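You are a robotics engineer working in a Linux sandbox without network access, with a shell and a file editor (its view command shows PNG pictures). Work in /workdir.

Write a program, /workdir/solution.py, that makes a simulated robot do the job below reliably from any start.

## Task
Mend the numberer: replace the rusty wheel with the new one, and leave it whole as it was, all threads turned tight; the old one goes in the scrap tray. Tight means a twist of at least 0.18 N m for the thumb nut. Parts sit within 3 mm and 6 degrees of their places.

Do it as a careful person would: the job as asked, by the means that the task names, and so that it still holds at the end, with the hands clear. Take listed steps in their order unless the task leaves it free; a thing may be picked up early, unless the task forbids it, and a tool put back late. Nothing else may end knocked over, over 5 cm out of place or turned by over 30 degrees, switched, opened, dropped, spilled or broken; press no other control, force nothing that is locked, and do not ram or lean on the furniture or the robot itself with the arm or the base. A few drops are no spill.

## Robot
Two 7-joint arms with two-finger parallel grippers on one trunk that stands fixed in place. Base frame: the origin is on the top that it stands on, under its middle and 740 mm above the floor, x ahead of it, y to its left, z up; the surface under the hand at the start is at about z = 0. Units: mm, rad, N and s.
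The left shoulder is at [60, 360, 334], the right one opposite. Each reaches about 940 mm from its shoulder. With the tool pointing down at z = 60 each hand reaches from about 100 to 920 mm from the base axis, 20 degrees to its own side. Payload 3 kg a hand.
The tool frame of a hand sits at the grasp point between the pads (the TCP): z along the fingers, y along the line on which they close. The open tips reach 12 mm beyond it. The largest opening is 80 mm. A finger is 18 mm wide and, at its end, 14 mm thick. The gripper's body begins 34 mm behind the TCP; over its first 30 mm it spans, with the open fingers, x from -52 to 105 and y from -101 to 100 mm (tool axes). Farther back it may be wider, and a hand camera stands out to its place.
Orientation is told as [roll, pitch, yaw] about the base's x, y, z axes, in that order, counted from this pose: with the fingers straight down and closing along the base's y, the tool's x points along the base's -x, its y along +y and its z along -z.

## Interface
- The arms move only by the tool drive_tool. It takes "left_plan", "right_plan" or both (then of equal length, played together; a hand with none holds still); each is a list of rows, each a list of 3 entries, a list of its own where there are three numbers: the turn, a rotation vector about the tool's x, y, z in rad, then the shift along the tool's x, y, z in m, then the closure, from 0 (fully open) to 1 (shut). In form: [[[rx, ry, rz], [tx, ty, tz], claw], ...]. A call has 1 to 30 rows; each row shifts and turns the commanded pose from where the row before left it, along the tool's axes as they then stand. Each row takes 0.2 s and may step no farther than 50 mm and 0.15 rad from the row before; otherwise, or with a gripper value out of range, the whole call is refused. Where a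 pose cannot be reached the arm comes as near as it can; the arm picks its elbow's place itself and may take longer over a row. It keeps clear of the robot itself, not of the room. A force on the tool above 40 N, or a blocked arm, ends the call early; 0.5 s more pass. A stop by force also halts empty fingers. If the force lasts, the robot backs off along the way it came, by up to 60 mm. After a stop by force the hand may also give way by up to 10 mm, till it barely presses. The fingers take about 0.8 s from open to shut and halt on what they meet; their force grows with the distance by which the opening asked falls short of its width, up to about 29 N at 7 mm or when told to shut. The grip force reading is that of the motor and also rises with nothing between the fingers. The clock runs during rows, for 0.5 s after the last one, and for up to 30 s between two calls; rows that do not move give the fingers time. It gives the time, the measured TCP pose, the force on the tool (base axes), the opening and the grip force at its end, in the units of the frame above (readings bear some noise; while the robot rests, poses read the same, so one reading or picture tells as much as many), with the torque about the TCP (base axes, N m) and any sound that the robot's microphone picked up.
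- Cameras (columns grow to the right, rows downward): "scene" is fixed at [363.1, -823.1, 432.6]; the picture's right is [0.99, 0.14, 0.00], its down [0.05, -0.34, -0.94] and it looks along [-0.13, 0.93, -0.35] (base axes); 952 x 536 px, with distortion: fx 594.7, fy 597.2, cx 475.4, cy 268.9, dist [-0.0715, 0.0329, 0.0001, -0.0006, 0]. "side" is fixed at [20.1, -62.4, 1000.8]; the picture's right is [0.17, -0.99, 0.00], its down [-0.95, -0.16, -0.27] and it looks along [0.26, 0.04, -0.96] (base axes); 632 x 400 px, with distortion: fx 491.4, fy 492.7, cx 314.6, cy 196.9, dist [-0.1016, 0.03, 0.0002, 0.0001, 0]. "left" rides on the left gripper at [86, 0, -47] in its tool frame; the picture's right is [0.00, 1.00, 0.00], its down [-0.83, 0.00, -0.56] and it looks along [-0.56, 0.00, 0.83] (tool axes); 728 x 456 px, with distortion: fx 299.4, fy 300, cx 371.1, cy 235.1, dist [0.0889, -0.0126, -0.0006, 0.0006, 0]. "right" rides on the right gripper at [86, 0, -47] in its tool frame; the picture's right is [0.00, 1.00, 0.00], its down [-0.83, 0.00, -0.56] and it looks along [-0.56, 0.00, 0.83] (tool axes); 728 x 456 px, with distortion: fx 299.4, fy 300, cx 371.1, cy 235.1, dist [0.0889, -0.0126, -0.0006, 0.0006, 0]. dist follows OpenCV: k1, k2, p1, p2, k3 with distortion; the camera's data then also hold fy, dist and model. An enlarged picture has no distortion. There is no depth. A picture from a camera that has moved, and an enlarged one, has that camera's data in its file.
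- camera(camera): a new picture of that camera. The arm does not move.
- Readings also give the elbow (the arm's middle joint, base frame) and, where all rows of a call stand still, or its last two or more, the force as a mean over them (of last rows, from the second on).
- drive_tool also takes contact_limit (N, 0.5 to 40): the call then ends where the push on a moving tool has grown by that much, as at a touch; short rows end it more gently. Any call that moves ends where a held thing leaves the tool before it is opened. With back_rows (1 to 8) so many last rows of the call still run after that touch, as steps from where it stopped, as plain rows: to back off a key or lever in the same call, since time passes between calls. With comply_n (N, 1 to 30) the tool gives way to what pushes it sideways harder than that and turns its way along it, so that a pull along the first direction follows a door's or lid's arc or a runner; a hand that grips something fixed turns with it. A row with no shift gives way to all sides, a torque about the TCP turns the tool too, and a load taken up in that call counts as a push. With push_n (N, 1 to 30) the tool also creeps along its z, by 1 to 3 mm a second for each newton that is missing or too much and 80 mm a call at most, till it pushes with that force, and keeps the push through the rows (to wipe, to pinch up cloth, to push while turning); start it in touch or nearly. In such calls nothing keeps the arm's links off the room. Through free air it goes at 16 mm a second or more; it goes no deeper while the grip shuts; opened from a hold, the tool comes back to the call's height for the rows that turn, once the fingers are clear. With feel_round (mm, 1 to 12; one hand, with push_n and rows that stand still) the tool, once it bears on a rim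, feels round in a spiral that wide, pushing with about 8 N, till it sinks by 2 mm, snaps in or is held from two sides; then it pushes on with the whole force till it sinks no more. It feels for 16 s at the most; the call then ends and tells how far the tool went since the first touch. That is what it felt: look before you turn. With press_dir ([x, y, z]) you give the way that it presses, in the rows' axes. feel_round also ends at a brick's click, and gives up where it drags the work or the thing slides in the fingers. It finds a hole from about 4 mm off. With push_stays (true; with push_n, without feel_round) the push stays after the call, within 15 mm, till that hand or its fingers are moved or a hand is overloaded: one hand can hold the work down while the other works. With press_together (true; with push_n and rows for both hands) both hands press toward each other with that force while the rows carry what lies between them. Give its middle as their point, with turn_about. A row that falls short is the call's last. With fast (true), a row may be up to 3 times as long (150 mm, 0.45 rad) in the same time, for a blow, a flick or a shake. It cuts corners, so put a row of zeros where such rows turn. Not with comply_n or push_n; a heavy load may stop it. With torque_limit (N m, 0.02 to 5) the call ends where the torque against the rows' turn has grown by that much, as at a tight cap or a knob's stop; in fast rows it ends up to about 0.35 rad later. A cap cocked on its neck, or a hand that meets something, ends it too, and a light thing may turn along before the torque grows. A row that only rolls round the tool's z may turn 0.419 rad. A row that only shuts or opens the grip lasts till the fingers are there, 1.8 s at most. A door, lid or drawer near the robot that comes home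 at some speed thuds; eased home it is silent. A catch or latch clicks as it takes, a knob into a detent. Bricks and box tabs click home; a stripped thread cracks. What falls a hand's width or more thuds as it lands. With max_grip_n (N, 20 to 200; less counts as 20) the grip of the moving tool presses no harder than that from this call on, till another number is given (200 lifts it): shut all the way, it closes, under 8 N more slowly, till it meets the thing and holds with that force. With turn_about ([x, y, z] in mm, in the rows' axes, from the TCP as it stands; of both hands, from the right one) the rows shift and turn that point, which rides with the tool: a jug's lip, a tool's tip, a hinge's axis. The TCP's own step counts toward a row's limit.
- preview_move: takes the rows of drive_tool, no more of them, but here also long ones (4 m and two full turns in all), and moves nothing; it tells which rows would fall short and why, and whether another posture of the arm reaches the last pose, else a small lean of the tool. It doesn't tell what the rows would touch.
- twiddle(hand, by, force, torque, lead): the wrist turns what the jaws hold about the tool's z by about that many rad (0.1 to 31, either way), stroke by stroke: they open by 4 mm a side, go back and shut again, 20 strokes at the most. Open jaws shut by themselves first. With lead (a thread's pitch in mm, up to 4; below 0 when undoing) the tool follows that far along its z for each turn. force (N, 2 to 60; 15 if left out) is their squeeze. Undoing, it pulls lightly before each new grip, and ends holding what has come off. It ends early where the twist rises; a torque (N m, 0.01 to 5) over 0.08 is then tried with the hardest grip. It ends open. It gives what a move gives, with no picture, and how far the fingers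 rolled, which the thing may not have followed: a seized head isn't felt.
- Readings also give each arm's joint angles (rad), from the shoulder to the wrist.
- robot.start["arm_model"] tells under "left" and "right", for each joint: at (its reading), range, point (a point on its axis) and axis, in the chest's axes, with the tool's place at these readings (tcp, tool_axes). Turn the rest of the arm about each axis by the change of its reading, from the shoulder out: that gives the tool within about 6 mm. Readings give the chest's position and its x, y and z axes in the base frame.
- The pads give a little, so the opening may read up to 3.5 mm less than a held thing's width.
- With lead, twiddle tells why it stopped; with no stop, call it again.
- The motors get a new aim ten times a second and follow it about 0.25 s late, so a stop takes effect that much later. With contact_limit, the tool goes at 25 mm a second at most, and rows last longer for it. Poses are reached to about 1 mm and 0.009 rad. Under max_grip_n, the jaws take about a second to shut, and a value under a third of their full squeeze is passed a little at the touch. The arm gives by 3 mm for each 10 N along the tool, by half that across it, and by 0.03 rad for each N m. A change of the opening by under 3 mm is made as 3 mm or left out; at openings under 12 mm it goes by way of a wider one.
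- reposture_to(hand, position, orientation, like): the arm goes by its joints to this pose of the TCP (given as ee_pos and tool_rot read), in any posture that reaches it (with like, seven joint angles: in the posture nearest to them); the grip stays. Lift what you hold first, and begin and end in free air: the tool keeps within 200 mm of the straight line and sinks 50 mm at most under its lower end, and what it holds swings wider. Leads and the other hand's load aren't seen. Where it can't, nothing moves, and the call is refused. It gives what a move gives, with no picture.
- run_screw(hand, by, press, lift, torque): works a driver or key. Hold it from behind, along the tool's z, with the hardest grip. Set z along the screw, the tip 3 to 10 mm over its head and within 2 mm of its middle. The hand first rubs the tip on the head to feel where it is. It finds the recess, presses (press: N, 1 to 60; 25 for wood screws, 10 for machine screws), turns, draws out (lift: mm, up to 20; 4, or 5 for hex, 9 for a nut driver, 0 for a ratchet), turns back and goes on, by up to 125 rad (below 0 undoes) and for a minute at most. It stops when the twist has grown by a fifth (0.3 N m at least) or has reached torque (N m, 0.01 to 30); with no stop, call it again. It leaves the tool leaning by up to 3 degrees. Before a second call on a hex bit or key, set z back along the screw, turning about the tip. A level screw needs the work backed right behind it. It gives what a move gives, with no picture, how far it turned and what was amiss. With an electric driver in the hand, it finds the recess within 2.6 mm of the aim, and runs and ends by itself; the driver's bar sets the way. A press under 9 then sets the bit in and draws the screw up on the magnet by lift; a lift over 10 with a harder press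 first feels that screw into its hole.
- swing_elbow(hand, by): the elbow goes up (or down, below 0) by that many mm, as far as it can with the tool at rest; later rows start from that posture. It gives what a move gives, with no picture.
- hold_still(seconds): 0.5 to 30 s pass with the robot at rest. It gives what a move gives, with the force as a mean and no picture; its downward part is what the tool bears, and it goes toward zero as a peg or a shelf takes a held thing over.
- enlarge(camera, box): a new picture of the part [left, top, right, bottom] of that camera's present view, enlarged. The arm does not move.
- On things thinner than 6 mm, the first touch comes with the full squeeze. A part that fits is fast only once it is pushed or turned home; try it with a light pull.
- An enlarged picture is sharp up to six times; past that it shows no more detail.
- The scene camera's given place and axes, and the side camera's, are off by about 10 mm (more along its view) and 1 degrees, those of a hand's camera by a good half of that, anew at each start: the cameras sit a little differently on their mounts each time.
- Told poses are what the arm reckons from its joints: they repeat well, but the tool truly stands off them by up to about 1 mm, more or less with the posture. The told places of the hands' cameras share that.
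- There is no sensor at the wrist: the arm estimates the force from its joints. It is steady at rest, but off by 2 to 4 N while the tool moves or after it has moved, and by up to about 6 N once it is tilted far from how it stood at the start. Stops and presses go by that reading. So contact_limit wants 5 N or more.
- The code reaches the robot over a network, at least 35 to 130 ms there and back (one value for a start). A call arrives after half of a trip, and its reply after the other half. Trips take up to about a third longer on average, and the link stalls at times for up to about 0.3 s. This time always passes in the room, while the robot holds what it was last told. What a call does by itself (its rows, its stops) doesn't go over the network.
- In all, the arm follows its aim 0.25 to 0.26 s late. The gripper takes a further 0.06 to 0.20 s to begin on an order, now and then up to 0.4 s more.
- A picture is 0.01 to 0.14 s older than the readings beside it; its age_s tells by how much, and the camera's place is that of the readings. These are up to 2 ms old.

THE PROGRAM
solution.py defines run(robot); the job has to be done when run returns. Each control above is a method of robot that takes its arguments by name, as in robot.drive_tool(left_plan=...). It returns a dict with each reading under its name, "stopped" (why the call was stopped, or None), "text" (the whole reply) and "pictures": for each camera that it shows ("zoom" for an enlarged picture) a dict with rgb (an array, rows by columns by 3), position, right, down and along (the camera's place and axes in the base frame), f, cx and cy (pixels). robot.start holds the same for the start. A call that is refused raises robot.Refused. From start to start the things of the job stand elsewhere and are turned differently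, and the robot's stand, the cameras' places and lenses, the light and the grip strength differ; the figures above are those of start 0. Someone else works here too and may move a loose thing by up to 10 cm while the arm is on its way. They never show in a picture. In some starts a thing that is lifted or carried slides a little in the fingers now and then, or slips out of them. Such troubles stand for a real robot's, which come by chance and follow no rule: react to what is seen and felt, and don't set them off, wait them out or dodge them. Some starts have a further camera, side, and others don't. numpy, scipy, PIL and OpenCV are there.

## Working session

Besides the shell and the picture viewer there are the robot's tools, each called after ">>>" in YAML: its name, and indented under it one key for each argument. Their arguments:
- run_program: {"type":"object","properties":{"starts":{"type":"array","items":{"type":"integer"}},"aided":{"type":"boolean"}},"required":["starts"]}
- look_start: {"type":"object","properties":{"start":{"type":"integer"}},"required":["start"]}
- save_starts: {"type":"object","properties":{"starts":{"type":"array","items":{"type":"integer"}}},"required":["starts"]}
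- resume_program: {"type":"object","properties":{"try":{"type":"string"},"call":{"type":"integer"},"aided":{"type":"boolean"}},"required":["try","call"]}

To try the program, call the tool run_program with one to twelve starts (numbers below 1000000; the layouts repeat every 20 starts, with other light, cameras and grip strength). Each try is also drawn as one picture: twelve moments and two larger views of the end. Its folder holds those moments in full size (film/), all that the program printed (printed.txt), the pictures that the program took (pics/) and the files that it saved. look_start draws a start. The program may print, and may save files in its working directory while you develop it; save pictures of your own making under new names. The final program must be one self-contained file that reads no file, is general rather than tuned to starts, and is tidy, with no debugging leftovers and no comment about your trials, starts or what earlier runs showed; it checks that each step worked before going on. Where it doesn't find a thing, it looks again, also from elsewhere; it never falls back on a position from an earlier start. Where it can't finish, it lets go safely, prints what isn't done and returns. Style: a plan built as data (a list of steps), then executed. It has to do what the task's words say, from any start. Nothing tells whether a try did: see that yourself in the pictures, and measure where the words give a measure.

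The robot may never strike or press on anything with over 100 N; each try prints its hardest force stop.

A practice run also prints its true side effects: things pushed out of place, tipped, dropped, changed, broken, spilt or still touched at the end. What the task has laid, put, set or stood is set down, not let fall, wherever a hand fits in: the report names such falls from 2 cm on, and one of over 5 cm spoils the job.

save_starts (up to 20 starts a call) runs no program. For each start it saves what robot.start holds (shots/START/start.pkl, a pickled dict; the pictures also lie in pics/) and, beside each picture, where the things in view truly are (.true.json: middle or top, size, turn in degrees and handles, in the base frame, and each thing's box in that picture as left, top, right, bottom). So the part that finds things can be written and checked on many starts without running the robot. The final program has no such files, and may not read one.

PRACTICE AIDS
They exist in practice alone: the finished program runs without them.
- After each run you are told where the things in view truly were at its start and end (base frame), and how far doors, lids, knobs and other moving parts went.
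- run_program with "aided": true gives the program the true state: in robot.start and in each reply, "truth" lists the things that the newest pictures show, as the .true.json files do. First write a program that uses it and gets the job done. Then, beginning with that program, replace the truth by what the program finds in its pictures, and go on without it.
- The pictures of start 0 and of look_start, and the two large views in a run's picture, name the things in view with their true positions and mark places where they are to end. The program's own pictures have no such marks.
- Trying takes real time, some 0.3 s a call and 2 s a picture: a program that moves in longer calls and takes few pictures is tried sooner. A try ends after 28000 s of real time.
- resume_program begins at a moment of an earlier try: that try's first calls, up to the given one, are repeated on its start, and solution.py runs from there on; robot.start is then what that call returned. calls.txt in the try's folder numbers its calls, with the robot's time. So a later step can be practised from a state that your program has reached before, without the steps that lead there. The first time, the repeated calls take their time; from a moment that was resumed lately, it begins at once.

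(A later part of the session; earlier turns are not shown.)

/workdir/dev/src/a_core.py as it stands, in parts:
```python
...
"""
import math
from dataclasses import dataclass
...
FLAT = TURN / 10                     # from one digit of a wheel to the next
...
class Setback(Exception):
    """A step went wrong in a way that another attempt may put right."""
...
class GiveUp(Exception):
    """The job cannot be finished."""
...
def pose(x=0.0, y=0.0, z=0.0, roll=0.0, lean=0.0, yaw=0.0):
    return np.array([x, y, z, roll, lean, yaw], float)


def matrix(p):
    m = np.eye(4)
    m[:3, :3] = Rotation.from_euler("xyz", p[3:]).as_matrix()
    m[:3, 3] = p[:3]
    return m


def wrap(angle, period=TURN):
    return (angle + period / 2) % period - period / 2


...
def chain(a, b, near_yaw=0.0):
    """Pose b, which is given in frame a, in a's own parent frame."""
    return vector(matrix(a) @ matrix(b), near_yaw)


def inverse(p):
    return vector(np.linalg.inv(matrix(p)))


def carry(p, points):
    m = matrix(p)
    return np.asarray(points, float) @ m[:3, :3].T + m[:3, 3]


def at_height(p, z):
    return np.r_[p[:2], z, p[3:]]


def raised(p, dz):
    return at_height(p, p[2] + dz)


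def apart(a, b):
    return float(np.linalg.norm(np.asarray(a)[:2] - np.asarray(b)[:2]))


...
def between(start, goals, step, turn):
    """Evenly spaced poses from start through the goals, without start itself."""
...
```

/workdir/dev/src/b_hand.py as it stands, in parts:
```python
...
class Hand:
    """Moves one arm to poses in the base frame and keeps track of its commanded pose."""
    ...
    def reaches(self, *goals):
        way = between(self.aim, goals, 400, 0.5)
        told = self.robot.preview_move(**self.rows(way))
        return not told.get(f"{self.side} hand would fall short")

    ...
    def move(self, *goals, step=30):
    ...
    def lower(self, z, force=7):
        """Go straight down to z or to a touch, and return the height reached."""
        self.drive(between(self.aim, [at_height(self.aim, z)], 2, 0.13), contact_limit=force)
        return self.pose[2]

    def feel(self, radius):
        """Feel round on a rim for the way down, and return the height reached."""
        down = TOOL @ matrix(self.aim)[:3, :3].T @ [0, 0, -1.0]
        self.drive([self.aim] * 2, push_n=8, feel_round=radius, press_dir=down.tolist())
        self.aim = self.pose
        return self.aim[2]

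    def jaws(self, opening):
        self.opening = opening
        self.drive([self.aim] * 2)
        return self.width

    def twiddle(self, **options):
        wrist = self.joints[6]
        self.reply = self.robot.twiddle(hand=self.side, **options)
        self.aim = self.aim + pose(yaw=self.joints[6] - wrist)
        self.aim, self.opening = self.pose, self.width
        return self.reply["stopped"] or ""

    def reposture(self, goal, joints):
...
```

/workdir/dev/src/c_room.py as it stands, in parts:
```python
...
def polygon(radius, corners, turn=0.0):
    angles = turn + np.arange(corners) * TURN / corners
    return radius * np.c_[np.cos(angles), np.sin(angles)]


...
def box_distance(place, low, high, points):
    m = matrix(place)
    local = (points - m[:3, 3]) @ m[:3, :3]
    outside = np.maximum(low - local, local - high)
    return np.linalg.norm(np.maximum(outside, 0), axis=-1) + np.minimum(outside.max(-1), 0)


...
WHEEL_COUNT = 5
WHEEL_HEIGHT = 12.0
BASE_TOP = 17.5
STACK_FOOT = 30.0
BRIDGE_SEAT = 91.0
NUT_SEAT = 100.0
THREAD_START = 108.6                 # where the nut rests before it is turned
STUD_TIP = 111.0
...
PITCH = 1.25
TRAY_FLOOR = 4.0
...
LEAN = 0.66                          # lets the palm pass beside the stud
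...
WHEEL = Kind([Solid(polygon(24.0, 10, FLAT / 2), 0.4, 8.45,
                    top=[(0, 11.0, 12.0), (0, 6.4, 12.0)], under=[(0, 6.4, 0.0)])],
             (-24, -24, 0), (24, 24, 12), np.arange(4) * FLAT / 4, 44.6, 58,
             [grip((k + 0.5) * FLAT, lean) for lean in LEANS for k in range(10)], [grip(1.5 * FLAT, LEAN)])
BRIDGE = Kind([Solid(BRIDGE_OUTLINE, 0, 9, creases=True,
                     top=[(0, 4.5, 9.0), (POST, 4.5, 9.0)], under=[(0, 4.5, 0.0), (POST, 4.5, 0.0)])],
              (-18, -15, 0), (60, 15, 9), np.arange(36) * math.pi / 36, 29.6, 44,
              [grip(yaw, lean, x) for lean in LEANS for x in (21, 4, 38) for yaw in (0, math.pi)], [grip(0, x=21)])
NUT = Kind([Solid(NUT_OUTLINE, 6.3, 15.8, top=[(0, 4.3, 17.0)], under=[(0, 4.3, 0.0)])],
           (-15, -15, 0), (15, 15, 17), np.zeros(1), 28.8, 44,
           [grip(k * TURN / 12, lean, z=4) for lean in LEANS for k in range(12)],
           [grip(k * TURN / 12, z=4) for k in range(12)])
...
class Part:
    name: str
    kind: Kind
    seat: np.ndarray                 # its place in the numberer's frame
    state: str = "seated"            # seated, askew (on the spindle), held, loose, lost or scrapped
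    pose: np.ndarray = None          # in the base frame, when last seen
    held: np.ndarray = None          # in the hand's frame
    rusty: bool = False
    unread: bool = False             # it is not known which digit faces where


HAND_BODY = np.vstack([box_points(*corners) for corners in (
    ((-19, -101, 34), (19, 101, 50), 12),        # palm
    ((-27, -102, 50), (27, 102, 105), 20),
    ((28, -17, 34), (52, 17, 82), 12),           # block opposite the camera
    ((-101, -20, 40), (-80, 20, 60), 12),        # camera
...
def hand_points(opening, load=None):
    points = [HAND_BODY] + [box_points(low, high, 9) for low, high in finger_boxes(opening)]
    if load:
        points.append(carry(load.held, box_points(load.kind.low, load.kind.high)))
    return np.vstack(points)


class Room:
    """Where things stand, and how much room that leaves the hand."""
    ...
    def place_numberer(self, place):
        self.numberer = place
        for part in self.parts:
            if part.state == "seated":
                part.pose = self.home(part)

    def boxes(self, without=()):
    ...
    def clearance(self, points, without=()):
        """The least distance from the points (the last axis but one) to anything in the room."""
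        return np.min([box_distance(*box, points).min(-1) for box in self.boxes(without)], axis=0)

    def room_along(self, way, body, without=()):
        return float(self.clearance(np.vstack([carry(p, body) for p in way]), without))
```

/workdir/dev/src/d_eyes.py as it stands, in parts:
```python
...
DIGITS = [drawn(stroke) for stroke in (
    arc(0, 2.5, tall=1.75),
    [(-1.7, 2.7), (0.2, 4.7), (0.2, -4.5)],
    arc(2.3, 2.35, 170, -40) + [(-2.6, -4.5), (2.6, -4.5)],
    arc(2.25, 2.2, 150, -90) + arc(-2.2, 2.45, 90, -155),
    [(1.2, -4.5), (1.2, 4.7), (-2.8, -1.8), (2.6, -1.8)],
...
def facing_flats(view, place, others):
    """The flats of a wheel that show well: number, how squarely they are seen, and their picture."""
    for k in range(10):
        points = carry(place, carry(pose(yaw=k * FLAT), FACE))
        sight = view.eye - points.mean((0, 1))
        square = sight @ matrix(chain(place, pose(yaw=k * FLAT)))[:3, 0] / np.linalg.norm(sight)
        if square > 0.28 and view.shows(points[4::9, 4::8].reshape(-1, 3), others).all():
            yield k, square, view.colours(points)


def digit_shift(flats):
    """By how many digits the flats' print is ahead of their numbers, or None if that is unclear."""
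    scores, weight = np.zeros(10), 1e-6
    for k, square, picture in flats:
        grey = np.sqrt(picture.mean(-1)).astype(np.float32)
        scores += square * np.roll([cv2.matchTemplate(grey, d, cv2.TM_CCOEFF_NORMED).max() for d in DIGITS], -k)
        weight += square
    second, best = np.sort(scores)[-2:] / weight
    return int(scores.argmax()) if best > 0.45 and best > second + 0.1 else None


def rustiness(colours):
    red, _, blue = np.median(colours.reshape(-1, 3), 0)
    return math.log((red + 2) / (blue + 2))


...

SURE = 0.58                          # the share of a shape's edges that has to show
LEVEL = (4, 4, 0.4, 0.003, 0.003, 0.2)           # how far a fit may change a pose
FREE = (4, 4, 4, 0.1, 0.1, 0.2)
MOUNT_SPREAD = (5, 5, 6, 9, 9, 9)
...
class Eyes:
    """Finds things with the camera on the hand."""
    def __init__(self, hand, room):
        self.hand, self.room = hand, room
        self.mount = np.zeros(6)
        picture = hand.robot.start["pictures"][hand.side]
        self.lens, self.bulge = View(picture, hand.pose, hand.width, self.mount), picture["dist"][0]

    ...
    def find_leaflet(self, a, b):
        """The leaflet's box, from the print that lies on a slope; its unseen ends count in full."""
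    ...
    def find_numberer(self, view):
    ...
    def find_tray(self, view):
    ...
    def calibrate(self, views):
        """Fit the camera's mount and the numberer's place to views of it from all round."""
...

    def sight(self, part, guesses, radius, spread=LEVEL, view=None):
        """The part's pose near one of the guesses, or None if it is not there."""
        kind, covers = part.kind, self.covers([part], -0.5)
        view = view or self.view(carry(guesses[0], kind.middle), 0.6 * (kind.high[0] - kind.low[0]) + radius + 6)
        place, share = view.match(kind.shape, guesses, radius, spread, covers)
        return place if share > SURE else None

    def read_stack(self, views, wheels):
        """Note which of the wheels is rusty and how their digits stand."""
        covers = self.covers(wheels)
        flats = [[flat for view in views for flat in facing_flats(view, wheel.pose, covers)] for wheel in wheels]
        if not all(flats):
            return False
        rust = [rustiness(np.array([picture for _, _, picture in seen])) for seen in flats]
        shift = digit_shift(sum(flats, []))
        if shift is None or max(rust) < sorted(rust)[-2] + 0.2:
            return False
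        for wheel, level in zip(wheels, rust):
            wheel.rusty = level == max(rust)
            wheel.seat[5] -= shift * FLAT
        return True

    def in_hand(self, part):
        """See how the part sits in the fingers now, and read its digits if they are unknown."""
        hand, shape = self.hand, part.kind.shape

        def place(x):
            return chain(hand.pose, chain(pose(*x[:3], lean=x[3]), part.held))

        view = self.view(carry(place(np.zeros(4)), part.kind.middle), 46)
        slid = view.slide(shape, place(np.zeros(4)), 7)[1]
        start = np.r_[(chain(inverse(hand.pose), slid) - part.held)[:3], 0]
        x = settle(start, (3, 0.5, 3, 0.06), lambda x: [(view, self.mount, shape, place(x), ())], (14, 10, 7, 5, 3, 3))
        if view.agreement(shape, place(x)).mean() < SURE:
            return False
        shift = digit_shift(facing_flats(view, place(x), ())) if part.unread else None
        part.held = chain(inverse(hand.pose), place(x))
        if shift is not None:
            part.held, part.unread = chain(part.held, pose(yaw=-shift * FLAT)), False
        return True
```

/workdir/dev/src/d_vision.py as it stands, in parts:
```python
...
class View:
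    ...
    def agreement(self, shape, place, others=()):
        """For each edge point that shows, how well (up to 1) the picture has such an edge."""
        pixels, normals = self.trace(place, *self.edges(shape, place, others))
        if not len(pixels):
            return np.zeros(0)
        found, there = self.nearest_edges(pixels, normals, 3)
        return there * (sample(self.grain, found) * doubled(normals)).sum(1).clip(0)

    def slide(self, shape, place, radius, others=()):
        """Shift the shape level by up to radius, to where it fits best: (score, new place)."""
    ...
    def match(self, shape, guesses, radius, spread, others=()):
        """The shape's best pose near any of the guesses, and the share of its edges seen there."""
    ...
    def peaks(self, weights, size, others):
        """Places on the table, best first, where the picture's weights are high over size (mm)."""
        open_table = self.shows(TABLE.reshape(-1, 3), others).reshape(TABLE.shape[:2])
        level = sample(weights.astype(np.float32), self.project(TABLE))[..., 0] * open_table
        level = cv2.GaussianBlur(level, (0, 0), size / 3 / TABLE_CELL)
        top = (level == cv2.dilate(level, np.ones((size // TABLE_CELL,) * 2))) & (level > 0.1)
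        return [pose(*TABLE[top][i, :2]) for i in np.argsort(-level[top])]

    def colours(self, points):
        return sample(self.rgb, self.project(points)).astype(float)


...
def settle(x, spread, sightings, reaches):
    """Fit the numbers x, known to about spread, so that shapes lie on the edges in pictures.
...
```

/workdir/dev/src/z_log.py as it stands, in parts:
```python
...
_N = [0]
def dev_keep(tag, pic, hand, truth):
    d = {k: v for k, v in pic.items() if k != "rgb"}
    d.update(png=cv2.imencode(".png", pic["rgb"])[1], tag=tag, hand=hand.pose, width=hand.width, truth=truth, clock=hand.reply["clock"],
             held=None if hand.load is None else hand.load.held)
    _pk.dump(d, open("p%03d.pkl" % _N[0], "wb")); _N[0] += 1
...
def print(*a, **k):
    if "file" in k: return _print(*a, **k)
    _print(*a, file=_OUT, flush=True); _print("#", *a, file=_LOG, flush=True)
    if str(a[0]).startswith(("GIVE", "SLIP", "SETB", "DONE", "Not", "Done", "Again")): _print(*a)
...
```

View /workdir/dev/m.png

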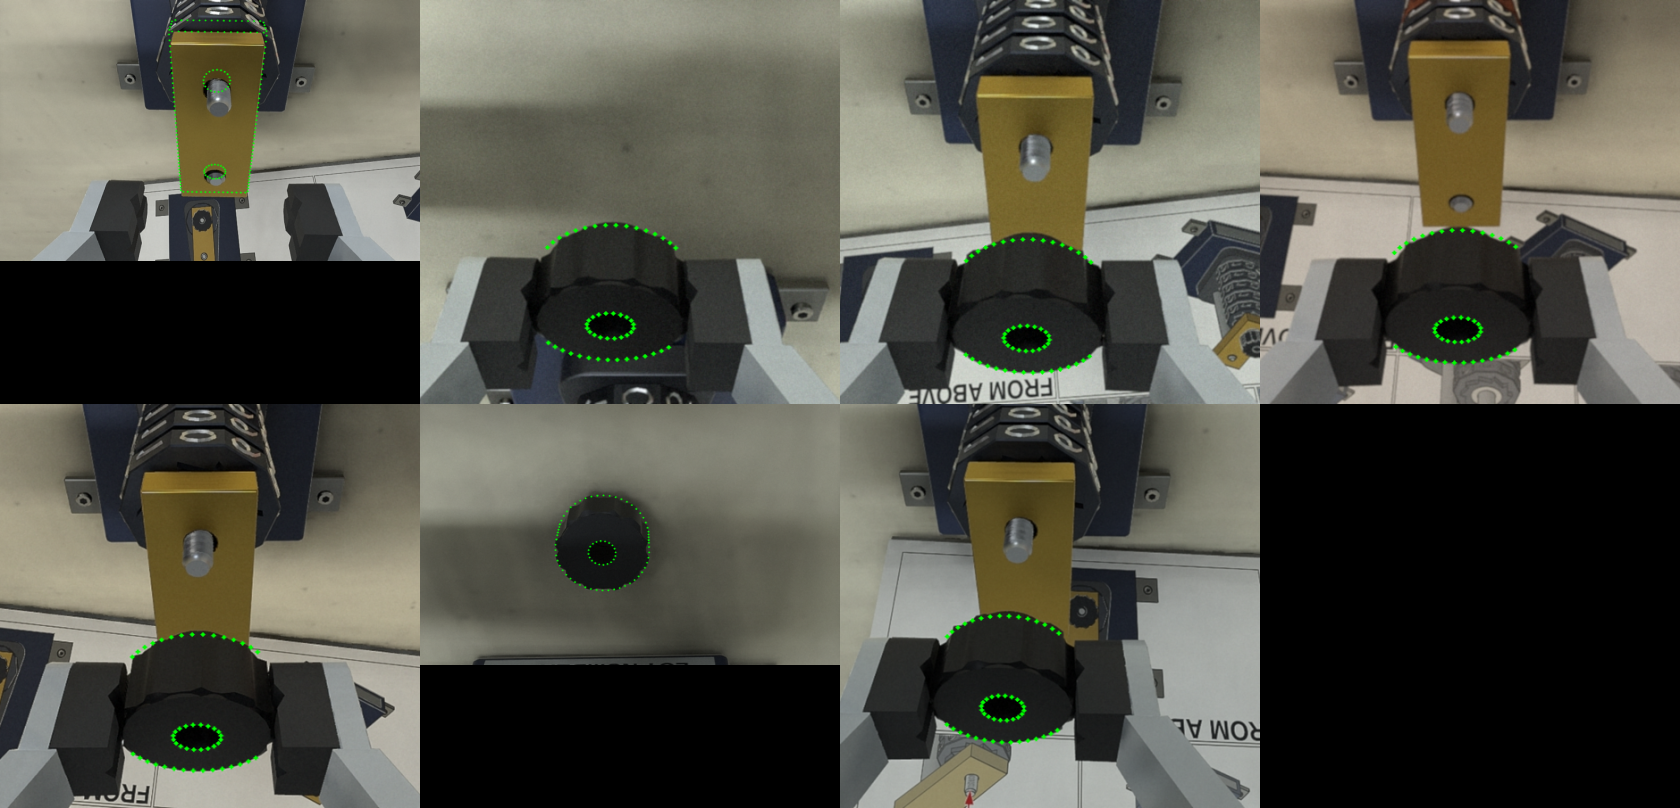

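```bash
cd /workdir/dev/src; python - <<'E'
s=open('d_eyes.py').read()
s=s.replace("SURE = 0.58 ","SURE = 0.52 ")
s=s.replace("if square > 0.28 and","if square > 0.42 and").replace("if best > 0.45 and best > second + 0.1 else","if best > 0.4 and best > second + 0.1 else")
s=s[:s.index("    def sight(self")]+'''    def read_stack(self, views, wheels):
        """Note which of the wheels is rusty and how their digits stand."""
        covers = self.covers(wheels)
        flats = [[flat for view in views for flat in facing_flats(view, wheel.pose, covers)] for wheel in wheels]
        if not all(flats):
            return False
        rust = [rustiness(np.array([picture for _, _, picture in seen])) for seen in flats]
        shift = digit_shift(sum(flats, []))
        second, most = sorted(rust)[-2:]
        if shift is None or most < second + 0.2:
            return False
        self.rust_limit = (most + second) / 2
        for wheel, level in zip(wheels, rust):
            wheel.rusty = level > self.rust_limit
            wheel.seat[5] -= shift * FLAT
        return True

    def close_up(self, part, place, margin):
        return self.view(carry(place, part.kind.middle), 0.6 * (part.kind.high[0] - part.kind.low[0]) + margin + 6)

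    def fit(self, view, part, place, turns, radius, spread):
        """The part's pose near that place, turned by any of the turns, and how surely it is there."""
        kind = part.kind
        guesses = [part.turned(place, turn) for turn in (turns if kind is not NUT else [0])]
        place, share = view.match(kind.shape, guesses, radius, spread, self.covers([part], -0.5))
        face = view.colours(carry(place, np.c_[polygon(12 if kind is NUT else 19, 20), np.full(20, kind.middle[2])]))
        if kind is not BRIDGE and (rustiness(face) > self.rust_limit) != part.rusty:
            share = 0.0
        return place, share

    def sight(self, part, place, radius, spread=LEVEL):
        """The part's pose if it lies about as at that place, or else None."""
        place, share = self.fit(self.close_up(part, place, radius), part, place, np.arange(-4, 5) * 0.04, radius, spread)
        return place if share > SURE else None

    def on_spindle(self, part):
        """The pose of a part that has dropped back onto the spindle, or None."""
        home = self.room.home(part)
        levels = {WHEEL: (home[2], BRIDGE_SEAT - 1), BRIDGE: (home[2], 103), NUT: (home[2], THREAD_START)}[part.kind]
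        view = self.close_up(part, at_height(home, levels[1]), 12)
        fits = [self.fit(view, part, at_height(home, z), part.kind.yaws, 4, FREE) for z in levels]
        fits = [(share, place) for place, share in fits
                if share > SURE and apart(place, home) < 5 and place[2] > home[2] - 4]
        return max(fits, key=lambda fit: fit[0])[1] if fits else None

    def search(self, part, view):
        """Look closely at all that the view shows on the table, then on the base and in the tray."""
        room, kind = self.room, part.kind
        places = [(peak, 25) for peak in view.peaks(view.busy, 30, self.covers(margin=6))[:6]]
        places += [(chain(room.numberer, pose(18, z=BASE_TOP)), 60), (raised(room.tray, TRAY_FLOOR), 60)]
        for place, radius in places:
            place = chain(place, pose(-kind.middle[0]))
            close = self.close_up(part, place, radius)
            place, share = self.fit(close, part, place, kind.yaws, radius, LEVEL)
            if kind is BRIDGE:
                other_way = self.fit(close, part, part.turned(place, math.pi), [0], 3, LEVEL)
                place, share = max((place, share), other_way, key=lambda fit: fit[1])
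            if share > SURE:
                return place
        return None

    def in_hand(self, part):
        """See how the part sits in the fingers now, and read its digits if they are unknown."""
        hand, kind = self.hand, part.kind
        expected = chain(hand.pose, part.held)
        view = self.view(carry(expected, kind.middle), 46)
        ahead, _, up = carry(part.held, kind.middle) - carry(inverse(hand.pose), view.eye)
        ray = pose(lean=math.atan2(-up, ahead))

        def held(x):
            return chain(pose(*carry(ray, x[:3]), lean=x[3]), part.held)

        slid = chain(inverse(hand.pose), view.slide(kind.shape, expected, 8)[1])
        across = carry(inverse(ray), (slid - part.held)[:3])[2]
        spread = (0.1, 0.3, 3, 0.005) if kind is NUT else (3, 0.5, 3, 0.06)     # the pads hide the nut's width
        x = settle((0, 0, across, 0), spread, lambda x: [(view, self.mount, kind.shape, chain(hand.pose, held(x)), ())],
                   (14, 10, 7, 5, 3, 3))
        place = chain(hand.pose, held(x))
        if np.mean(view.agreement(kind.shape, place)) < SURE:
            return False
        part.held = held(x)
        shift = digit_shift(facing_flats(view, place, ())) if part.unread else None
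        if shift is not None:
            part.held, part.unread = chain(part.held, pose(yaw=-shift * FLAT)), False
        return True


'''
s=s.replace("        self.mount = np.zeros(6)\n","        self.mount, self.rust_limit = np.zeros(6), None\n")
open('d_eyes.py','w').write(s)
s=open('c_room.py').read()
s=s.replace('''which digit faces where
''','''which digit faces where

    def turned(self, place, angle):
        """That pose, turned about the upright line through the part's middle."""
        middle = carry(place, self.kind.middle)
        return chain(pose(*middle, yaw=angle), place - pose(*middle), place[5])
''')
s=s.replace("return np.min([box_distance(*box, points).min(-1) for box in self.boxes(without)], axis=0)","return np.min([box_distance(*box, points).min(-1) for box in self.boxes(without)], axis=0, initial=999)")
open('c_room.py','w').write(s)
E
cat > e_job.py <<'E'
# ---------------------------------------------------------------- the job

TIGHT = 0.3                          # N m asked of the wrist, well over the 0.18 needed
MID_YAW = -1.7                       # the middle of the left wrist's range
YAW_REACH = 2.3
OUT_OF_THE_WAY = pose(360, -450, 550)            # for the right hand
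NEUTRAL = pose(350, 0, 330, lean=0.3, yaw=-0.8)
LOOKOUTS = [pose(400, 70, 400, lean=0.4), pose(400, -70, 400, lean=0.4),
            pose(340, -200, 400, lean=0.55), pose(480, -60, 400, lean=0.6),
            pose(480, 90, 400, lean=0.6), pose(340, 180, 400, lean=0.55)]
ROUND_THE_NUMBERER = [pose(z=240, lean=0.6), pose(z=145), pose(-45, 0, 130, lean=-0.2),
                      pose(0, 45, 130, lean=-0.2, yaw=-1.57), pose(z=145, yaw=-1.57), pose(z=145, yaw=-3.14),
                      pose(z=200, lean=0.3, yaw=-3.6), pose(z=150, lean=LEAN, yaw=-2.2)]
PARKING = np.array([(x, y, 5.0) for x in range(180, 560, 20) for y in range(-300, 301, 20)
                    if math.hypot(x - 60, abs(y) - 360) > 210])


def hand_at(place, grip):
    return chain(place, grip, MID_YAW)


class Job:
    """The steps of the job. Each goes on from the state that it finds, so it can be tried again."""

    def __init__(self, robot):
        self.hand, self.idle = Hand(robot, "left"), Hand(robot, "right")
        self.wheels = [Part(f"wheel {k + 1}", WHEEL, pose(z=STACK_FOOT + k * WHEEL_HEIGHT, yaw=math.pi))
                       for k in range(WHEEL_COUNT)]
        self.bridge = Part("bridge", BRIDGE, pose(z=BRIDGE_SEAT))
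        self.nut = Part("thumb nut", NUT, pose(z=NUT_SEAT))
        self.spare = Part("new wheel", WHEEL, None, "lost")
        self.room = Room([*self.wheels, self.bridge, self.nut, self.spare])
        self.eyes = Eyes(self.hand, self.room)
        self.overview = self.posture = None

    # ---- ways and grips

    def route(self, goal):
        """A way to the goal that goes up or down, across and up or down again, or None."""
        hand, start = self.hand, self.hand.aim
        body = hand_points(hand.width, hand.load)

        def room(*corners):
            return self.room.room_along(between(corners[0], corners, 15, 0.12), body)

        margins = [min(14, room(end) - 3) for end in (start, goal)]
        heights = sorted({start[2], goal[2], 70, 110, 150, 200, 260, 330, 400},
                         key=lambda z: (round(abs(z - start[2]) + abs(z - goal[2])), -z))
        for z in (z for z in heights if z >= min(start[2], goal[2])):
            a, b = at_height(start, z), at_height(goal, z)
            if room(start, a) > margins[0] and room(b, goal) > margins[1]:
                for detour in ([], [np.r_[NEUTRAL[:2], (a + b)[2:] / 2]]):
                    way = [a, *detour, b, goal]
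                    if room(*way[:-1]) > 14 and hand.reaches(*way):
                        return [p for p, before in zip(way, [start] + way) if not np.allclose(p, before)]
        return None

    def travel(self, goal):
        way = self.route(goal)
        if way is None:
            raise Setback("there is no clear way for the hand")
        self.hand.move(*way)

    def visits(self, goals):
        """Go to each of the goals that can be reached."""
        for goal in goals:
            way = self.route(goal)
            if way is not None:
                self.hand.move(*way)
                yield goal

    def best_grip(self, part, place, grips, need):
        """The roomiest of the grips that the arm can take on the part at that place, or None."""
        body, options = hand_points(part.kind.opening), []
        for grip in grips:
            goal = hand_at(place, grip)
            if abs(goal[5] - MID_YAW) < YAW_REACH and (goal[4] < 0.5 or goal[5] > -3.0):
                room = self.room.room_along([raised(goal, dz) for dz in (0, 10, 25, 50, 90, 130)], body, [part])
                if room > need:
                    options.append((3 * abs(goal[5] - MID_YAW) + 12 * abs(grip[4]) - 3 * min(room, 15), goal, grip))
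        for _, goal, grip in sorted(options, key=lambda option: option[0]):
            if self.hand.reaches(at_height(self.hand.aim, 200), at_height(goal, 200), goal):
                return grip
        return None

    def free_place(self, part):
        """Where to lay the held part so that it can be taken again for the spindle."""
        room, kind = self.room, part.kind
        free = room.clearance(PARKING[:, None]) > 55
        for other in room.parts:
            if other.state == "loose":
                free &= np.linalg.norm(PARKING - carry(other.pose, other.kind.middle), axis=1) > 95
        options = [(point, turn) for point in PARKING[free] for turn in FLAT * np.arange(-4, 6)]
        for point, turn in sorted(options, key=lambda o: apart(o[0], room.numberer) + 25 * abs(o[1])):
            place = chain(pose(*point[:2], yaw=room.home(part)[5] + turn), pose(-kind.middle[0]))
            if all(self.best_grip(part, place, grips, 15) is not None
                   for grips in ([inverse(part.held)], kind.seat_grips)):
                return place
        raise GiveUp("there is no free place on the table")

    # ---- taking and leaving

    def close_on(self, part, grip):
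        hand, goal = self.hand, hand_at(part.pose, grip)
        hand.move(raised(goal, 20), step=20)
        if hand.lower(goal[2], 8) > goal[2] + 2.5:
            raise Setback(f"the fingers met something above the {part.name}")
        if abs(hand.jaws(0) - part.kind.width) > 2:
            raise Setback(f"the fingers did not close on the {part.name}")
        part.held = inverse(grip)
        part.held[[0, 2]] = chain(inverse(hand.pose), part.pose)[[0, 2]]
        part.state, hand.load = "held", part

    def let_go(self, part, opening):
        """Open, back off and leave the part as lost until it has been seen again."""
        hand = self.hand
        part.pose, part.state, hand.load = chain(hand.pose, part.held), "lost", None
        hand.jaws(opening)
        hand.move(raised(hand.aim, 35), step=12)

    def confirm(self, part, place, state):
        seen = self.eyes.sight(part, place, 10)
        if seen is None:
            part.state = "lost"
            raise Setback(f"the {part.name} is not where it was")
        part.pose, part.state = at_height(seen, place[2]), state

    def pick(self, part, *choices):
        """Pick up a loose part, with a grip from the first of the choices that has room for one."""
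        hand = self.hand
        needs = [(grips, 4) for grips in choices] + [(choices[-1], -3)]
        grip = next((g for g in (self.best_grip(part, part.pose, *need) for need in needs) if g is not None), None)
        if grip is None:
            part.state = "lost"
            raise Setback(f"there is no room to take the {part.name}")
        hand.jaws(part.kind.opening)
        self.travel(raised(hand_at(part.pose, grip), 35))
        self.confirm(part, part.pose, "loose")
        self.close_on(part, grip)
        hand.move(raised(hand.aim, 40), step=12)

    def lift_off(self, part):
        hand, grip = self.hand, part.kind.seat_grips[0]
        hover = at_height(hand_at(part.pose, grip), 150)
        hand.jaws(part.kind.opening)
        self.travel(hover)
        posture = hand.joints
        self.close_on(part, grip)
        if part.kind is NUT:
            part.state, hand.load = "askew", None
            if "come off" not in self.twirl(-31, lead=-PITCH):
                raise Setback("the thumb nut has not come off")
            part.state, hand.load, hand.opening = "held", part, 0
            hand.move(raised(hand.aim, 15), step=5)
            hand.move(at_height(hand.aim, 170))
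            hand.reposture(at_height(hover, 170), posture)
        else:
            hand.move(raised(hand.aim, STUD_TIP + 4 - part.pose[2]), step=8)
            hand.move(raised(hand.aim, 22))

    def twirl(self, by, **options):
        """Turn the nut until the wrist tells of a stop."""
        stops = (self.hand.twiddle(by=by, force=20, **options) for _ in range(6))
        return next((stop for stop in stops if stop), "")

    def take(self, part, *choices):
        if part.state in ("seated", "askew"):
            self.lift_off(part)
        elif part.state == "loose":
            self.pick(part, *choices, part.kind.grips)

    def park(self, part):
        hand = self.hand
        doubt = 12 if self.eyes.in_hand(part) else 30
        place = self.free_place(part)
        goal = hand_at(place, inverse(part.held))
        self.travel(raised(goal, 40))
        hand.move(raised(goal, doubt), step=15)
        hand.lower(goal[2] - 4, 6)
        self.let_go(part, part.kind.opening)
        self.confirm(part, place, "loose")

    def note_on_spindle(self, part, seen):
        """Record a part that has been seen on the spindle, at home or not."""
        home = self.room.home(part)
        turn = {WHEEL: wrap(seen[5] - home[5], FLAT), BRIDGE: wrap(seen[5] - home[5]), NUT: 0.0}[part.kind]
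        if abs(seen[2] - home[2]) < 2.5 and abs(turn) < 0.06 and not part.unread:
            part.state, part.pose = "seated", home
        else:
            part.state, part.pose = "askew", np.r_[seen[:3], 0, 0, home[5] + turn]

    def slip_on(self, part, seat):
        """Lower the held part over the spindle to its seat, feeling for the way where it rests."""
        hand = self.hand
        goal = hand_at(seat, inverse(part.held))
        tip = raised(goal, STUD_TIP - seat[2])
        hand.reposture(raised(tip, 24), hand.joints)
        hand.move(raised(tip, 5), step=10)
        play = 1.6 if part.kind is NUT else 2.2
        for _ in range(6):
            if hand.lower(goal[2] - 2, 8) < goal[2] + play or hand.feel(3) < goal[2] + play:
                return hand.pose[2] > goal[2] - 1.8 or hand.lower(goal[2] - 6, 8) > goal[2] - 5
            if apart(hand.aim, goal) > 4:
                hand.move(raised(hand.aim, 3), at_height(goal, hand.aim[2] + 3), step=4)
        return False

    # ---- the steps

    def clear_view(self):
        self.idle.move(at_height(self.idle.aim, 480), OUT_OF_THE_WAY)
        self.hand.move(at_height(self.hand.aim, 420))

    def survey(self):
        room, views = self.room, []
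        for _ in self.visits(LOOKOUTS):
            views.append(self.eyes.view())
            if room.leaflet is None and len(views) > 1:
                self.overview = views[-2:]
                room.leaflet = self.eyes.find_leaflet(*self.overview)
            if room.leaflet is not None or len(views) == len(LOOKOUTS):
                place = self.eyes.find_numberer(views[-1])
                if place is not None:
                    room.place_numberer(place)
                    self.travel(NEUTRAL)
                    self.posture = self.hand.joints
                    return
        raise Setback("the numberer is not in sight")

    def inspect(self):
        room, eyes = self.room, self.eyes
        views = [eyes.view(carry(room.numberer, (20, 0, 75)), 62)
                 for _ in self.visits([hand_at(room.numberer, p) for p in ROUND_THE_NUMBERER])]
        place = eyes.calibrate(views) if len(views) > 4 else None
        if place is None:
            self.survey()
            raise Setback("the numberer could not be measured")
        room.place_numberer(place)
        room.leaflet = eyes.find_leaflet(*self.overview) or room.leaflet
        if not eyes.read_stack(views, self.wheels):
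            raise Setback("the wheels could not be told apart")
        room.place_numberer(place)
        self.spare.seat = next(wheel.seat for wheel in self.wheels if wheel.rusty)

    def locate(self, part):
        """Find a lost part again, on the spindle or wherever else it lies."""
        if part.state != "lost":
            return
        room, eyes = self.room, self.eyes
        part.unread = part.kind is WHEEL and not part.rusty
        if part.pose is not None and part.pose[2] > STACK_FOOT - 5:
            self.travel(hand_at(room.numberer, pose(z=165, lean=0.5, yaw=-0.6)))
            seen = eyes.on_spindle(part)
            if seen is not None:
                return self.note_on_spindle(part, seen)
        self.hand.jaws(80)
        for _ in self.visits(sorted(LOOKOUTS, key=lambda p: apart(p, self.hand.aim))):
            view = eyes.view()
            tray = eyes.find_tray(view)
            room.tray = room.tray if tray is None else tray
            seen = eyes.search(part, view) if room.tray is not None else None
            if seen is not None:
                part.pose, part.state = seen, "loose"
                return
        raise Setback(f"the {part.name} is not in sight")

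    def lay_aside(self, part):
        self.locate(part)
        if part.state != "loose":
            self.take(part)
            self.park(part)

    def in_tray(self, part):
        x, y, z = carry(inverse(self.room.tray), carry(part.pose, part.kind.middle))
        return part.state == "loose" and abs(x) < 52 and abs(y) < 37 and z < 20

    def sight_tray(self):
        """Look for the tray from here, and tell whether it stands where it was thought to."""
        before, seen = self.room.tray, self.eyes.find_tray(self.eyes.view())
        self.room.tray = before if seen is None else seen
        return seen is not None and apart(seen, before) < 8 and abs(wrap(seen[5] - before[5], math.pi)) < 0.12

    def tray_pose(self, part):
        """The hand's pose for standing the held wheel on the tray's floor, leaning less if it must."""
        room, body, options = self.room, hand_points(54), []
        rim = carry(part.held, np.c_[polygon(24, 20), np.zeros(20)])
        for upright in (0, 0.15, 0.3):
            for yaw in np.arange(-3.8, 0.6, 0.2):
                goal = pose(lean=inverse(part.held)[4] - upright, yaw=yaw)
                points = carry(goal, rim)
                goal[:3] = *(room.tray[:2] - points[:, :2].mean(0)), TRAY_FLOOR - points[:, 2].min()
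                room_left = room.room_along([raised(goal, dz) for dz in (8, 15, 30, 55)], body) - 8
                if room_left > -1:
                    options.append((20 * upright - min(room_left, 8), goal))
        for _, goal in sorted(options, key=lambda option: option[0]):
            if self.hand.reaches(at_height(goal, 190), goal):
                return goal
        raise Setback("the scrap tray is out of reach")

    def scrap(self, part):
        hand, room = self.hand, self.room
        self.locate(part)
        if not self.in_tray(part):
            self.take(part)
            lean = inverse(part.held)[4]
            for _ in range(4):
                self.travel(pose(room.tray[0] + 60, room.tray[1] - 40, 190, lean=max(lean, 0.4), yaw=-0.6))
                if self.sight_tray():
                    break
            else:
                raise Setback("the scrap tray is not in sight")
            self.eyes.in_hand(part)
            goal = self.tray_pose(part)
            self.travel(raised(goal, 60))
            hand.move(raised(goal, 36))
            if hand.lower(goal[2] - 4, 6) > goal[2] + 6:
                raise Setback("the wheel met the tray's rim")
            self.let_go(part, 54)
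            self.confirm(part, np.r_[part.pose[:2], TRAY_FLOOR, 0, 0, part.pose[5]], "loose")
            self.travel(pose(room.tray[0] + 60, room.tray[1] - 40, 190, lean=0.6, yaw=-0.6))
            self.sight_tray()
            if not self.in_tray(part):
                raise Setback("the rusty wheel lies outside the tray")
        part.state = "scrapped"
        self.rest()

    def ready_for_seat(self, part):
        """Whether the part is held the right way round for its seat."""
        now = matrix(inverse(part.held))
        return not part.unread and any(
            Rotation.from_matrix(now[:3, :3].T @ matrix(grip)[:3, :3]).magnitude() < 0.1
            and np.linalg.norm(now[:3, 3] - grip[:3]) < 5 for grip in part.kind.seat_grips)

    def seat_of(self, part):
        home = self.room.home(part)
        return np.r_[home[:2], THREAD_START, 0, 0, home[5] + part.held[5]] if part.kind is NUT else home

    def fit(self, part):
        hand = self.hand
        self.locate(part)
        if part.state == "seated":
            return
        for _ in range(4):
            self.take(part, *([] if part.unread else [part.kind.seat_grips]))
            if self.ready_for_seat(part):
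                self.travel(hand_at(at_height(self.seat_of(part), STUD_TIP + 24), inverse(part.held)))
                if self.eyes.in_hand(part) and self.ready_for_seat(part):
                    break
            self.park(part)
        else:
            raise Setback(f"the {part.name} could not be taken the right way round")
        hover, posture = hand.aim, hand.joints
        if not self.slip_on(part, self.seat_of(part)):
            hand.move(at_height(hand.aim, hover[2]), step=8)
            self.park(part)
            raise Setback(f"the {part.name} did not go onto the spindle")
        if part.kind is NUT:
            part.state, part.pose, hand.load = "lost", self.room.home(part), None
            self.twirl(31, lead=PITCH, torque=0.1)
            hand.jaws(NUT.opening)
            hand.move(at_height(hand.aim, hover[2]))
            hand.reposture(hover, posture)
        else:
            self.let_go(part, part.kind.opening)
            hand.move(at_height(hand.aim, 150))
        seen = self.eyes.sight(part, self.room.home(part), 3, SEATED)
        if seen is not None:
            self.note_on_spindle(part, seen)
        if part.state != "seated":
            raise Setback(f"the {part.name} does not sit in its place")

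    def tighten(self, nut):
        hand = self.hand
        self.fit(nut)
        goal = hand_at(nut.pose, NUT.seat_grips[0])
        hand.jaws(NUT.opening)
        self.travel(raised(goal, 35))
        posture = hand.joints
        hand.move(raised(goal, 13))
        hand.lower(goal[2])
        stop = hand.twiddle(by=2, force=20, torque=TIGHT)
        hand.jaws(NUT.opening)
        hand.move(raised(hand.aim, 35), step=12)
        hand.reposture(raised(goal, 35), posture)
        slipped_at = re.search(r"at about ([\d.]+) N m", stop)
        if "rose to the torque" not in stop and not (slipped_at and float(slipped_at[1]) > 0.22):
            raise Setback("the thumb nut is not tight yet")
        self.rest()

    def rest(self):
        self.travel(NEUTRAL)
        self.hand.reposture(NEUTRAL, self.posture)

    # ---- carrying out a plan

    def back_off(self):
        """After a setback, bring the hand up into free air."""
        hand, part = self.hand, self.hand.load
        if part and hand.width < part.kind.width - 8:
            part.pose, part.state, hand.load = chain(hand.pose, part.held), "lost", None
        if not hand.load and hand.width < 40:
            hand.jaws(44)
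        elif not hand.load and hand.opening < hand.width:
            hand.jaws(hand.width + 12)
        if hand.aim[2] < 180:
            hand.move(at_height(hand.aim, 180), step=10)

    def attempt(self, step, *parts):
        for tries in range(8):
            try:
                if tries:
                    self.back_off()
                if tries > 1 and self.posture:
                    self.rest()
                return step(*parts)
            except (Setback, self.hand.robot.Refused) as trouble:
                reason = str(trouble)
                print(f"Again, as {reason}.")
        raise GiveUp(reason)

    def carry_out(self, plan):
        for number, (_, step, *parts) in enumerate(plan):
            try:
                self.attempt(step, *parts)
            except GiveUp as trouble:
                print(f"Not done, as {trouble}:", "; ".join(words for words, *_ in plan[number:]))
                self.stand_down()
                return False
        return True

    def stand_down(self):
        """Put down what the hand holds, and move it clear as far as that is possible."""
        for step in (self.back_off, lambda: self.hand.load and self.park(self.hand.load), self.back_off):
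            with contextlib.suppress(Setback, GiveUp, self.hand.robot.Refused):
                step()


def preparation(job):
    return [("clear the view", job.clear_view),
            ("find the numberer", job.survey),
            ("measure it and find its rusty wheel", job.inspect),
            ("find the new wheel and the scrap tray, to begin the repair", job.locate, job.spare)]


def repair(job):
    level = next(k for k, wheel in enumerate(job.wheels) if wheel.rusty)
    above = [*job.wheels[level + 1:], job.bridge, job.nut]
    return [*((f"take off the {part.name}", job.lay_aside, part) for part in reversed(above)),
            ("scrap the rusty wheel", job.scrap, job.wheels[level]),
            *((f"put on the {part.name}", job.fit, part) for part in (job.spare, *above)),
            ("tighten the thumb nut", job.tighten, job.nut)]


def run(robot):
    job = Job(robot)
    if job.carry_out(preparation(job)) and job.carry_out(repair(job)):
        print("Done: the numberer is mended and the rusty wheel lies in the scrap tray.")
E
sed -i 's/^import math/import contextlib\nimport math\nimport re/' a_core.py
sed -i 's/^FREE = (4, 4, 4, 0.1, 0.1, 0.2)/SEATED = (1.5, 1.5, 1.5, 0.003, 0.003, 0.2)\nFREE = (4, 4, 4, 0.1, 0.1, 0.2)/' d_eyes.py
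cat >> z_log.py <<'E'
if "Job" in globals():
    _view = Eyes.view; _TRUTH = [[]]
    def _v(self, point=None, half=0.0):
        R = self.hand.robot; e = R.enlarge
        class W:
            def __getattr__(s, k): return getattr(R, k)
            def enlarge(s, **k):
                r = e(**k); _TRUTH[0] = r.get("truth", []); return r
        self.hand.robot = W()
        try: v = _view(self, point, half)
        finally: self.hand.robot = R
        import sys; tag = sys._getframe(1).f_code.co_name
        if tag == "close_up": tag = sys._getframe(2).f_code.co_name
        print("   pic", _N[0], tag); dev_keep(tag, {**v.picture, "mount": self.mount}, self.hand, _TRUTH[0]); return v
    Eyes.view = _v
    def _traced(cls, name):
        f = getattr(cls, name)
        def g(self, *a, **k):
            P = [x for x in a if isinstance(x, Part)]
            if cls is Job: print("STEP", name, *[(p.name, p.state, "unread" * p.unread) for p in P], self.hand.reply["clock"])
            h = P[0].held if P else None; r = f(self, *a, **k)
            if name == "in_hand": print("   in_hand", r, (P[0].held - h) * [1, 1, 1, 57, 57, 57], "unread" * P[0].unread)
            elif name == "calibrate": print("   calibrate", r, self.mount)
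            elif name == "fit" and cls is Eyes: print("   fit", r[0], round(r[1], 2), "from", a[2][[0, 1, 2, 5]])
            elif cls is Eyes or r is not None: print("   ", name, r if name != "find_leaflet" else r and r[0])
            return r
        setattr(cls, name, g)
    for _n in "survey inspect locate lay_aside scrap fit tighten pick park lift_off slip_on back_off twirl".split(): _traced(Job, _n)
    for _n in "find_leaflet find_numberer find_tray calibrate read_stack fit in_hand".split(): _traced(Eyes, _n)
    _ds = digit_shift
    def digit_shift(flats):
        flats = list(flats); s, w = np.zeros(10), 1e-6
        for k, q, p in flats:
            s += q * np.roll([cv2.matchTemplate(np.sqrt(p.mean(-1)).astype(np.float32), d, cv2.TM_CCOEFF_NORMED).max() for d in DIGITS], -k); w += q
        print("   digits", len(flats), s.argmax(), np.sort(s)[-2:] / w); return _ds(flats)
E
cat > ../build.sh <<'E'
#!/bin/sh
cd /workdir/dev/src; cat a_core.py b_hand.py c_room.py d_vision.py d_eyes.py e_job.py "$@" > /workdir/solution.py; python -m py_compile /workdir/solution.py && wc -l /workdir/solution.py
E
chmod +x ../build.sh; tail -c 200 d_vision.py | cat -A | tail -3; printf '\n\n' >> d_vision.py; ../build.sh z_log.py
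```

```text
    return x$
$
$
1399 /workdir/solution.py
```

>>> run_program:
  starts: [2,15]
  aided: true

```text
start 2: the program ran to its end; ended at 705 s after 309 calls; force stops 0; side effects: none; picture: runs/023_start2/film.png
truly, at the start (base frame, mm): wheel middle [335.0, -75.0, 36.0], turned -90.0 degrees; wheel middle [335.0, -75.0, 48.0], turned -90.0 degrees; wheel middle [289.0, -205.0, 6.0], turned -162.0 degrees; wheel middle [335.0, -75.0, 72.0], turned -90.0 degrees; wheel middle [335.0, -75.0, 84.0], turned -90.0 degrees; brass bridge middle [356.0, -75.0, 96.0], turned -90.0 degrees; thumb nut middle [335.0, -75.0, 108.0], turned -90.0 degrees; rusty wheel middle [335.0, -75.0, 60.0], turned -90.0 degrees; scrap tray top [234.0, 200.0, 4.0], turned -118.0 degrees; numberer leaflet middle [577.0, 29.0, 133.0], turned -80.0 degrees
truly, at the end (base frame, mm): wheel middle [335.0, -75.0, 36.0], turned -90.0 degrees; wheel middle [335.0, -75.0, 48.0], turned -90.0 degrees; wheel middle [335.0, -76.0, 60.0], turned -90.0 degrees; wheel middle [335.0, -75.0, 72.0], turned -90.0 degrees; wheel middle [335.0, -75.0, 84.0], turned -90.0 degrees; brass bridge middle [356.0, -75.0, 96.0], turned -90.0 degrees; thumb nut middle [335.0, -75.0, 108.0], turned -116.0 degrees; rusty wheel middle [234.0, 202.0, 10.0], turned -21.0 degrees; scrap tray top [234.0, 200.0, 4.0], turned -118.0 degrees; numberer leaflet middle [577.0, 29.0, 133.0], turned -80.0 degrees; scrap tray middle [234.0, 200.0, 16.0], turned -118.0 degrees
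Again, as a move was stopped: stopped in row 14 (left hand): the arm was blocked (upper arm on something outside); the commanded pose is now the measured one.
Again, as a move was stopped: stopped in row 3 (left hand): the arm was blocked (upper arm on something outside); the commanded pose is now the measured one.
Again, as a move was stopped: stopped in row 4 (left hand): the arm was blocked (upper arm on something outside); the commanded pose is now the measured one.
Again, as a move was stopped: stopped in row 5 (left hand): the arm was blocked (upper arm on something outside); the commanded pose is now the measured one.
Done: the numberer is mended and the rusty wheel lies in the scrap tray.

start 15: the program ran to its end; ended at 743 s after 419 calls; force stops 0; side effects: none; picture: runs/023_start15/film.png
truly, at the start (base frame, mm): wheel middle [385.0, -25.0, 36.0], turned -90.0 degrees; wheel middle [385.0, -25.0, 48.0], turned -90.0 degrees; wheel middle [288.0, -171.0, 6.0], turned -156.0 degrees; wheel middle [385.0, -25.0, 72.0], turned -90.0 degrees; wheel middle [385.0, -25.0, 84.0], turned -90.0 degrees; brass bridge middle [406.0, -25.0, 96.0], turned -90.0 degrees; thumb nut middle [385.0, -25.0, 108.0], turned -90.0 degrees; rusty wheel middle [385.0, -25.0, 60.0], turned -90.0 degrees; scrap tray top [323.0, 166.0, 4.0], turned -105.0 degrees; numberer leaflet middle [658.0, -46.0, 133.0], turned -96.0 degrees
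truly, at the end (base frame, mm): wheel middle [385.0, -25.0, 36.0], turned -90.0 degrees; wheel middle [385.0, -25.0, 48.0], turned -90.0 degrees; wheel middle [385.0, -25.0, 60.0], turned -90.0 degrees; wheel middle [385.0, -25.0, 72.0], turned -90.0 degrees; wheel middle [385.0, -25.0, 84.0], turned -90.0 degrees; brass bridge middle [407.0, -25.0, 96.0], turned -90.0 degrees; thumb nut middle [385.0, -25.0, 108.0], turned -88.0 degrees; rusty wheel middle [321.0, 166.0, 10.0], turned 47.0 degrees; scrap tray top [323.0, 166.0, 4.0], turned -105.0 degrees; scrap tray middle [323.0, 166.0, 16.0], turned -105.0 degrees; numberer leaflet middle [658.0, -46.0, 133.0], turned -96.0 degrees
Again, as the numberer could not be measured.
Again, as the numberer could not be measured.
Done: the numberer is mended and the rusty wheel lies in the scrap tray.
```

```bash
cd /workdir/runs; grep -n -B4 "blocked" 023_start2/moves.txt | cut -c1-230 | head -40; echo; head -60 023_start15/out.txt | cut -c1-200 | grep -v "pic "
```

```text
132-317.2 drive ['contact_limit'] [333.48 -77.49  70.1    0.     0.66  -2.2 ] err [0.72 1.29 0.4 ] [-2. -2.  2.] F [1.5, 1.5, 0.1] w 58.4   
133-319.1 drive [] [333.48 -77.49  70.1    0.     0.66  -2.2 ] err [0.72 1.29 0.4 ] [-0. -2.  2.] F [1.5, 1.4, 0.1] w 44.4   
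134-321.2 drive [] [333.48 -77.49 131.1    0.     0.66  -2.2 ] err [ 0.52  1.89 -0.1 ] [-2. -2.  2.] F [2.0, 0.7, -1.9] w 44.4   [([335.0, -75.0, 121.0], -90.0, 0)]
135-322.0 drive [] [333.48 -77.49 153.1    0.     0.66  -2.2 ] err [0.82 1.69 0.1 ] [-2. -4.  0.] F [1.0, 1.3, -2.7] w 44.4   [([335.0, -75.0, 143.0], -90.0, 0)]
136:326.5 drive [] [303.1  110.7  189.     0.     0.65  -0.94] err [0. 0. 0.] [0. 0. 0.] F [2.3, 0.2, -1.9] w 44.4 stopped in row 14 (left hand): the arm was blocked (upper arm on something outside); the commanded pose is now the 
137:# Again, as a move was stopped: stopped in row 14 (left hand): the arm was blocked (upper arm on something outside); the commanded pose is now the measured one.
138-# STEP back_off 326.5
139-# STEP scrap ('wheel 3', 'held', '') 326.5
140-# STEP locate ('wheel 3', 'held', '') 326.5
141:328.6 drive [] [301.5  118.5  189.6    0.01   0.65  -0.88] err [0. 0. 0.] [0. 0. 0.] F [1.9, 0.0, -2.4] w 44.4 stopped in row 3 (left hand): the arm was blocked (upper arm on something outside); the commanded pose is now the m
142:# Again, as a move was stopped: stopped in row 3 (left hand): the arm was blocked (upper arm on something outside); the commanded pose is now the measured one.
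143-# STEP back_off 328.6
144:330.8 drive [] [301.4  118.8  248.8    0.01   0.65  -0.88] err [0. 0. 0.] [0. 0. 0.] F [2.0, -0.2, -2.2] w 44.4 stopped in row 4 (left hand): the arm was blocked (upper arm on something outside); the commanded pose is now the 
145:# Again, as a move was stopped: stopped in row 4 (left hand): the arm was blocked (upper arm on something outside); the commanded pose is now the measured one.
--
147-333.1 drive [] [350.    0.  330.    0.    0.3  -0.8] err [-0.6 -0.6  0.7] [ 2. -3. -3.] F [1.3, 1.2, -2.7] w 44.4  [('hardest press of base, trunk or arm so far', '74 N')] [([351.0, -2.0, 321.0], -8.0, 21)]
148-333.1 reposture [] [350.    0.  330.    0.    0.3  -0.8] err [-0.6 -0.6  0.7] [ 2. -3. -3.] F [1.3, 1.2, -2.7] w 44.4  [('hardest press of base, trunk or arm so far', '74 N')] [([351.0, -2.0, 321.0], -8.0, 21)]
149-# STEP scrap ('wheel 3', 'held', '') 333.1
150-# STEP locate ('wheel 3', 'held', '') 333.1
151:335.9 drive [] [320.    82.1  328.9    0.     0.48  -0.7 ] err [0. 0. 0.] [0. 0. 0.] F [1.7, 0.4, -1.8] w 44.4 stopped in row 5 (left hand): the arm was blocked (upper arm on something outside); the commanded pose is now the m
152:# Again, as a move was stopped: stopped in row 5 (left hand): the arm was blocked (upper arm on something outside); the commanded pose is now the measured one.

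STEP survey 4.2
    find_leaflet [567.55 -60.04   0.    -0.    -1.05  -0.11]
    find_numberer [378.33 -26.82   0.    -0.     0.    -0.  ]
STEP inspect 12.9
   calibrate None [0. 0. 0. 0. 0. 0.]
STEP survey 34.0
    find_numberer None
    find_numberer None
    find_numberer None
    find_numberer None
    find_numberer [ 102.23 -347.79    0.     -0.     -0.      2.37]
Again, as the numberer could not be measured.
STEP back_off 64.5
STEP inspect 64.5
STEP survey 64.5
    find_numberer [382.79 -20.04   0.     0.    -0.     0.  ]
Again, as the numberer could not be measured.
STEP back_off 82.8
STEP inspect 83.7
   calibrate [386.06 -25.14   0.     0.     0.    -0.  ] [  0.74   4.5  -20.05  -4.68  -1.08   2.91]
```

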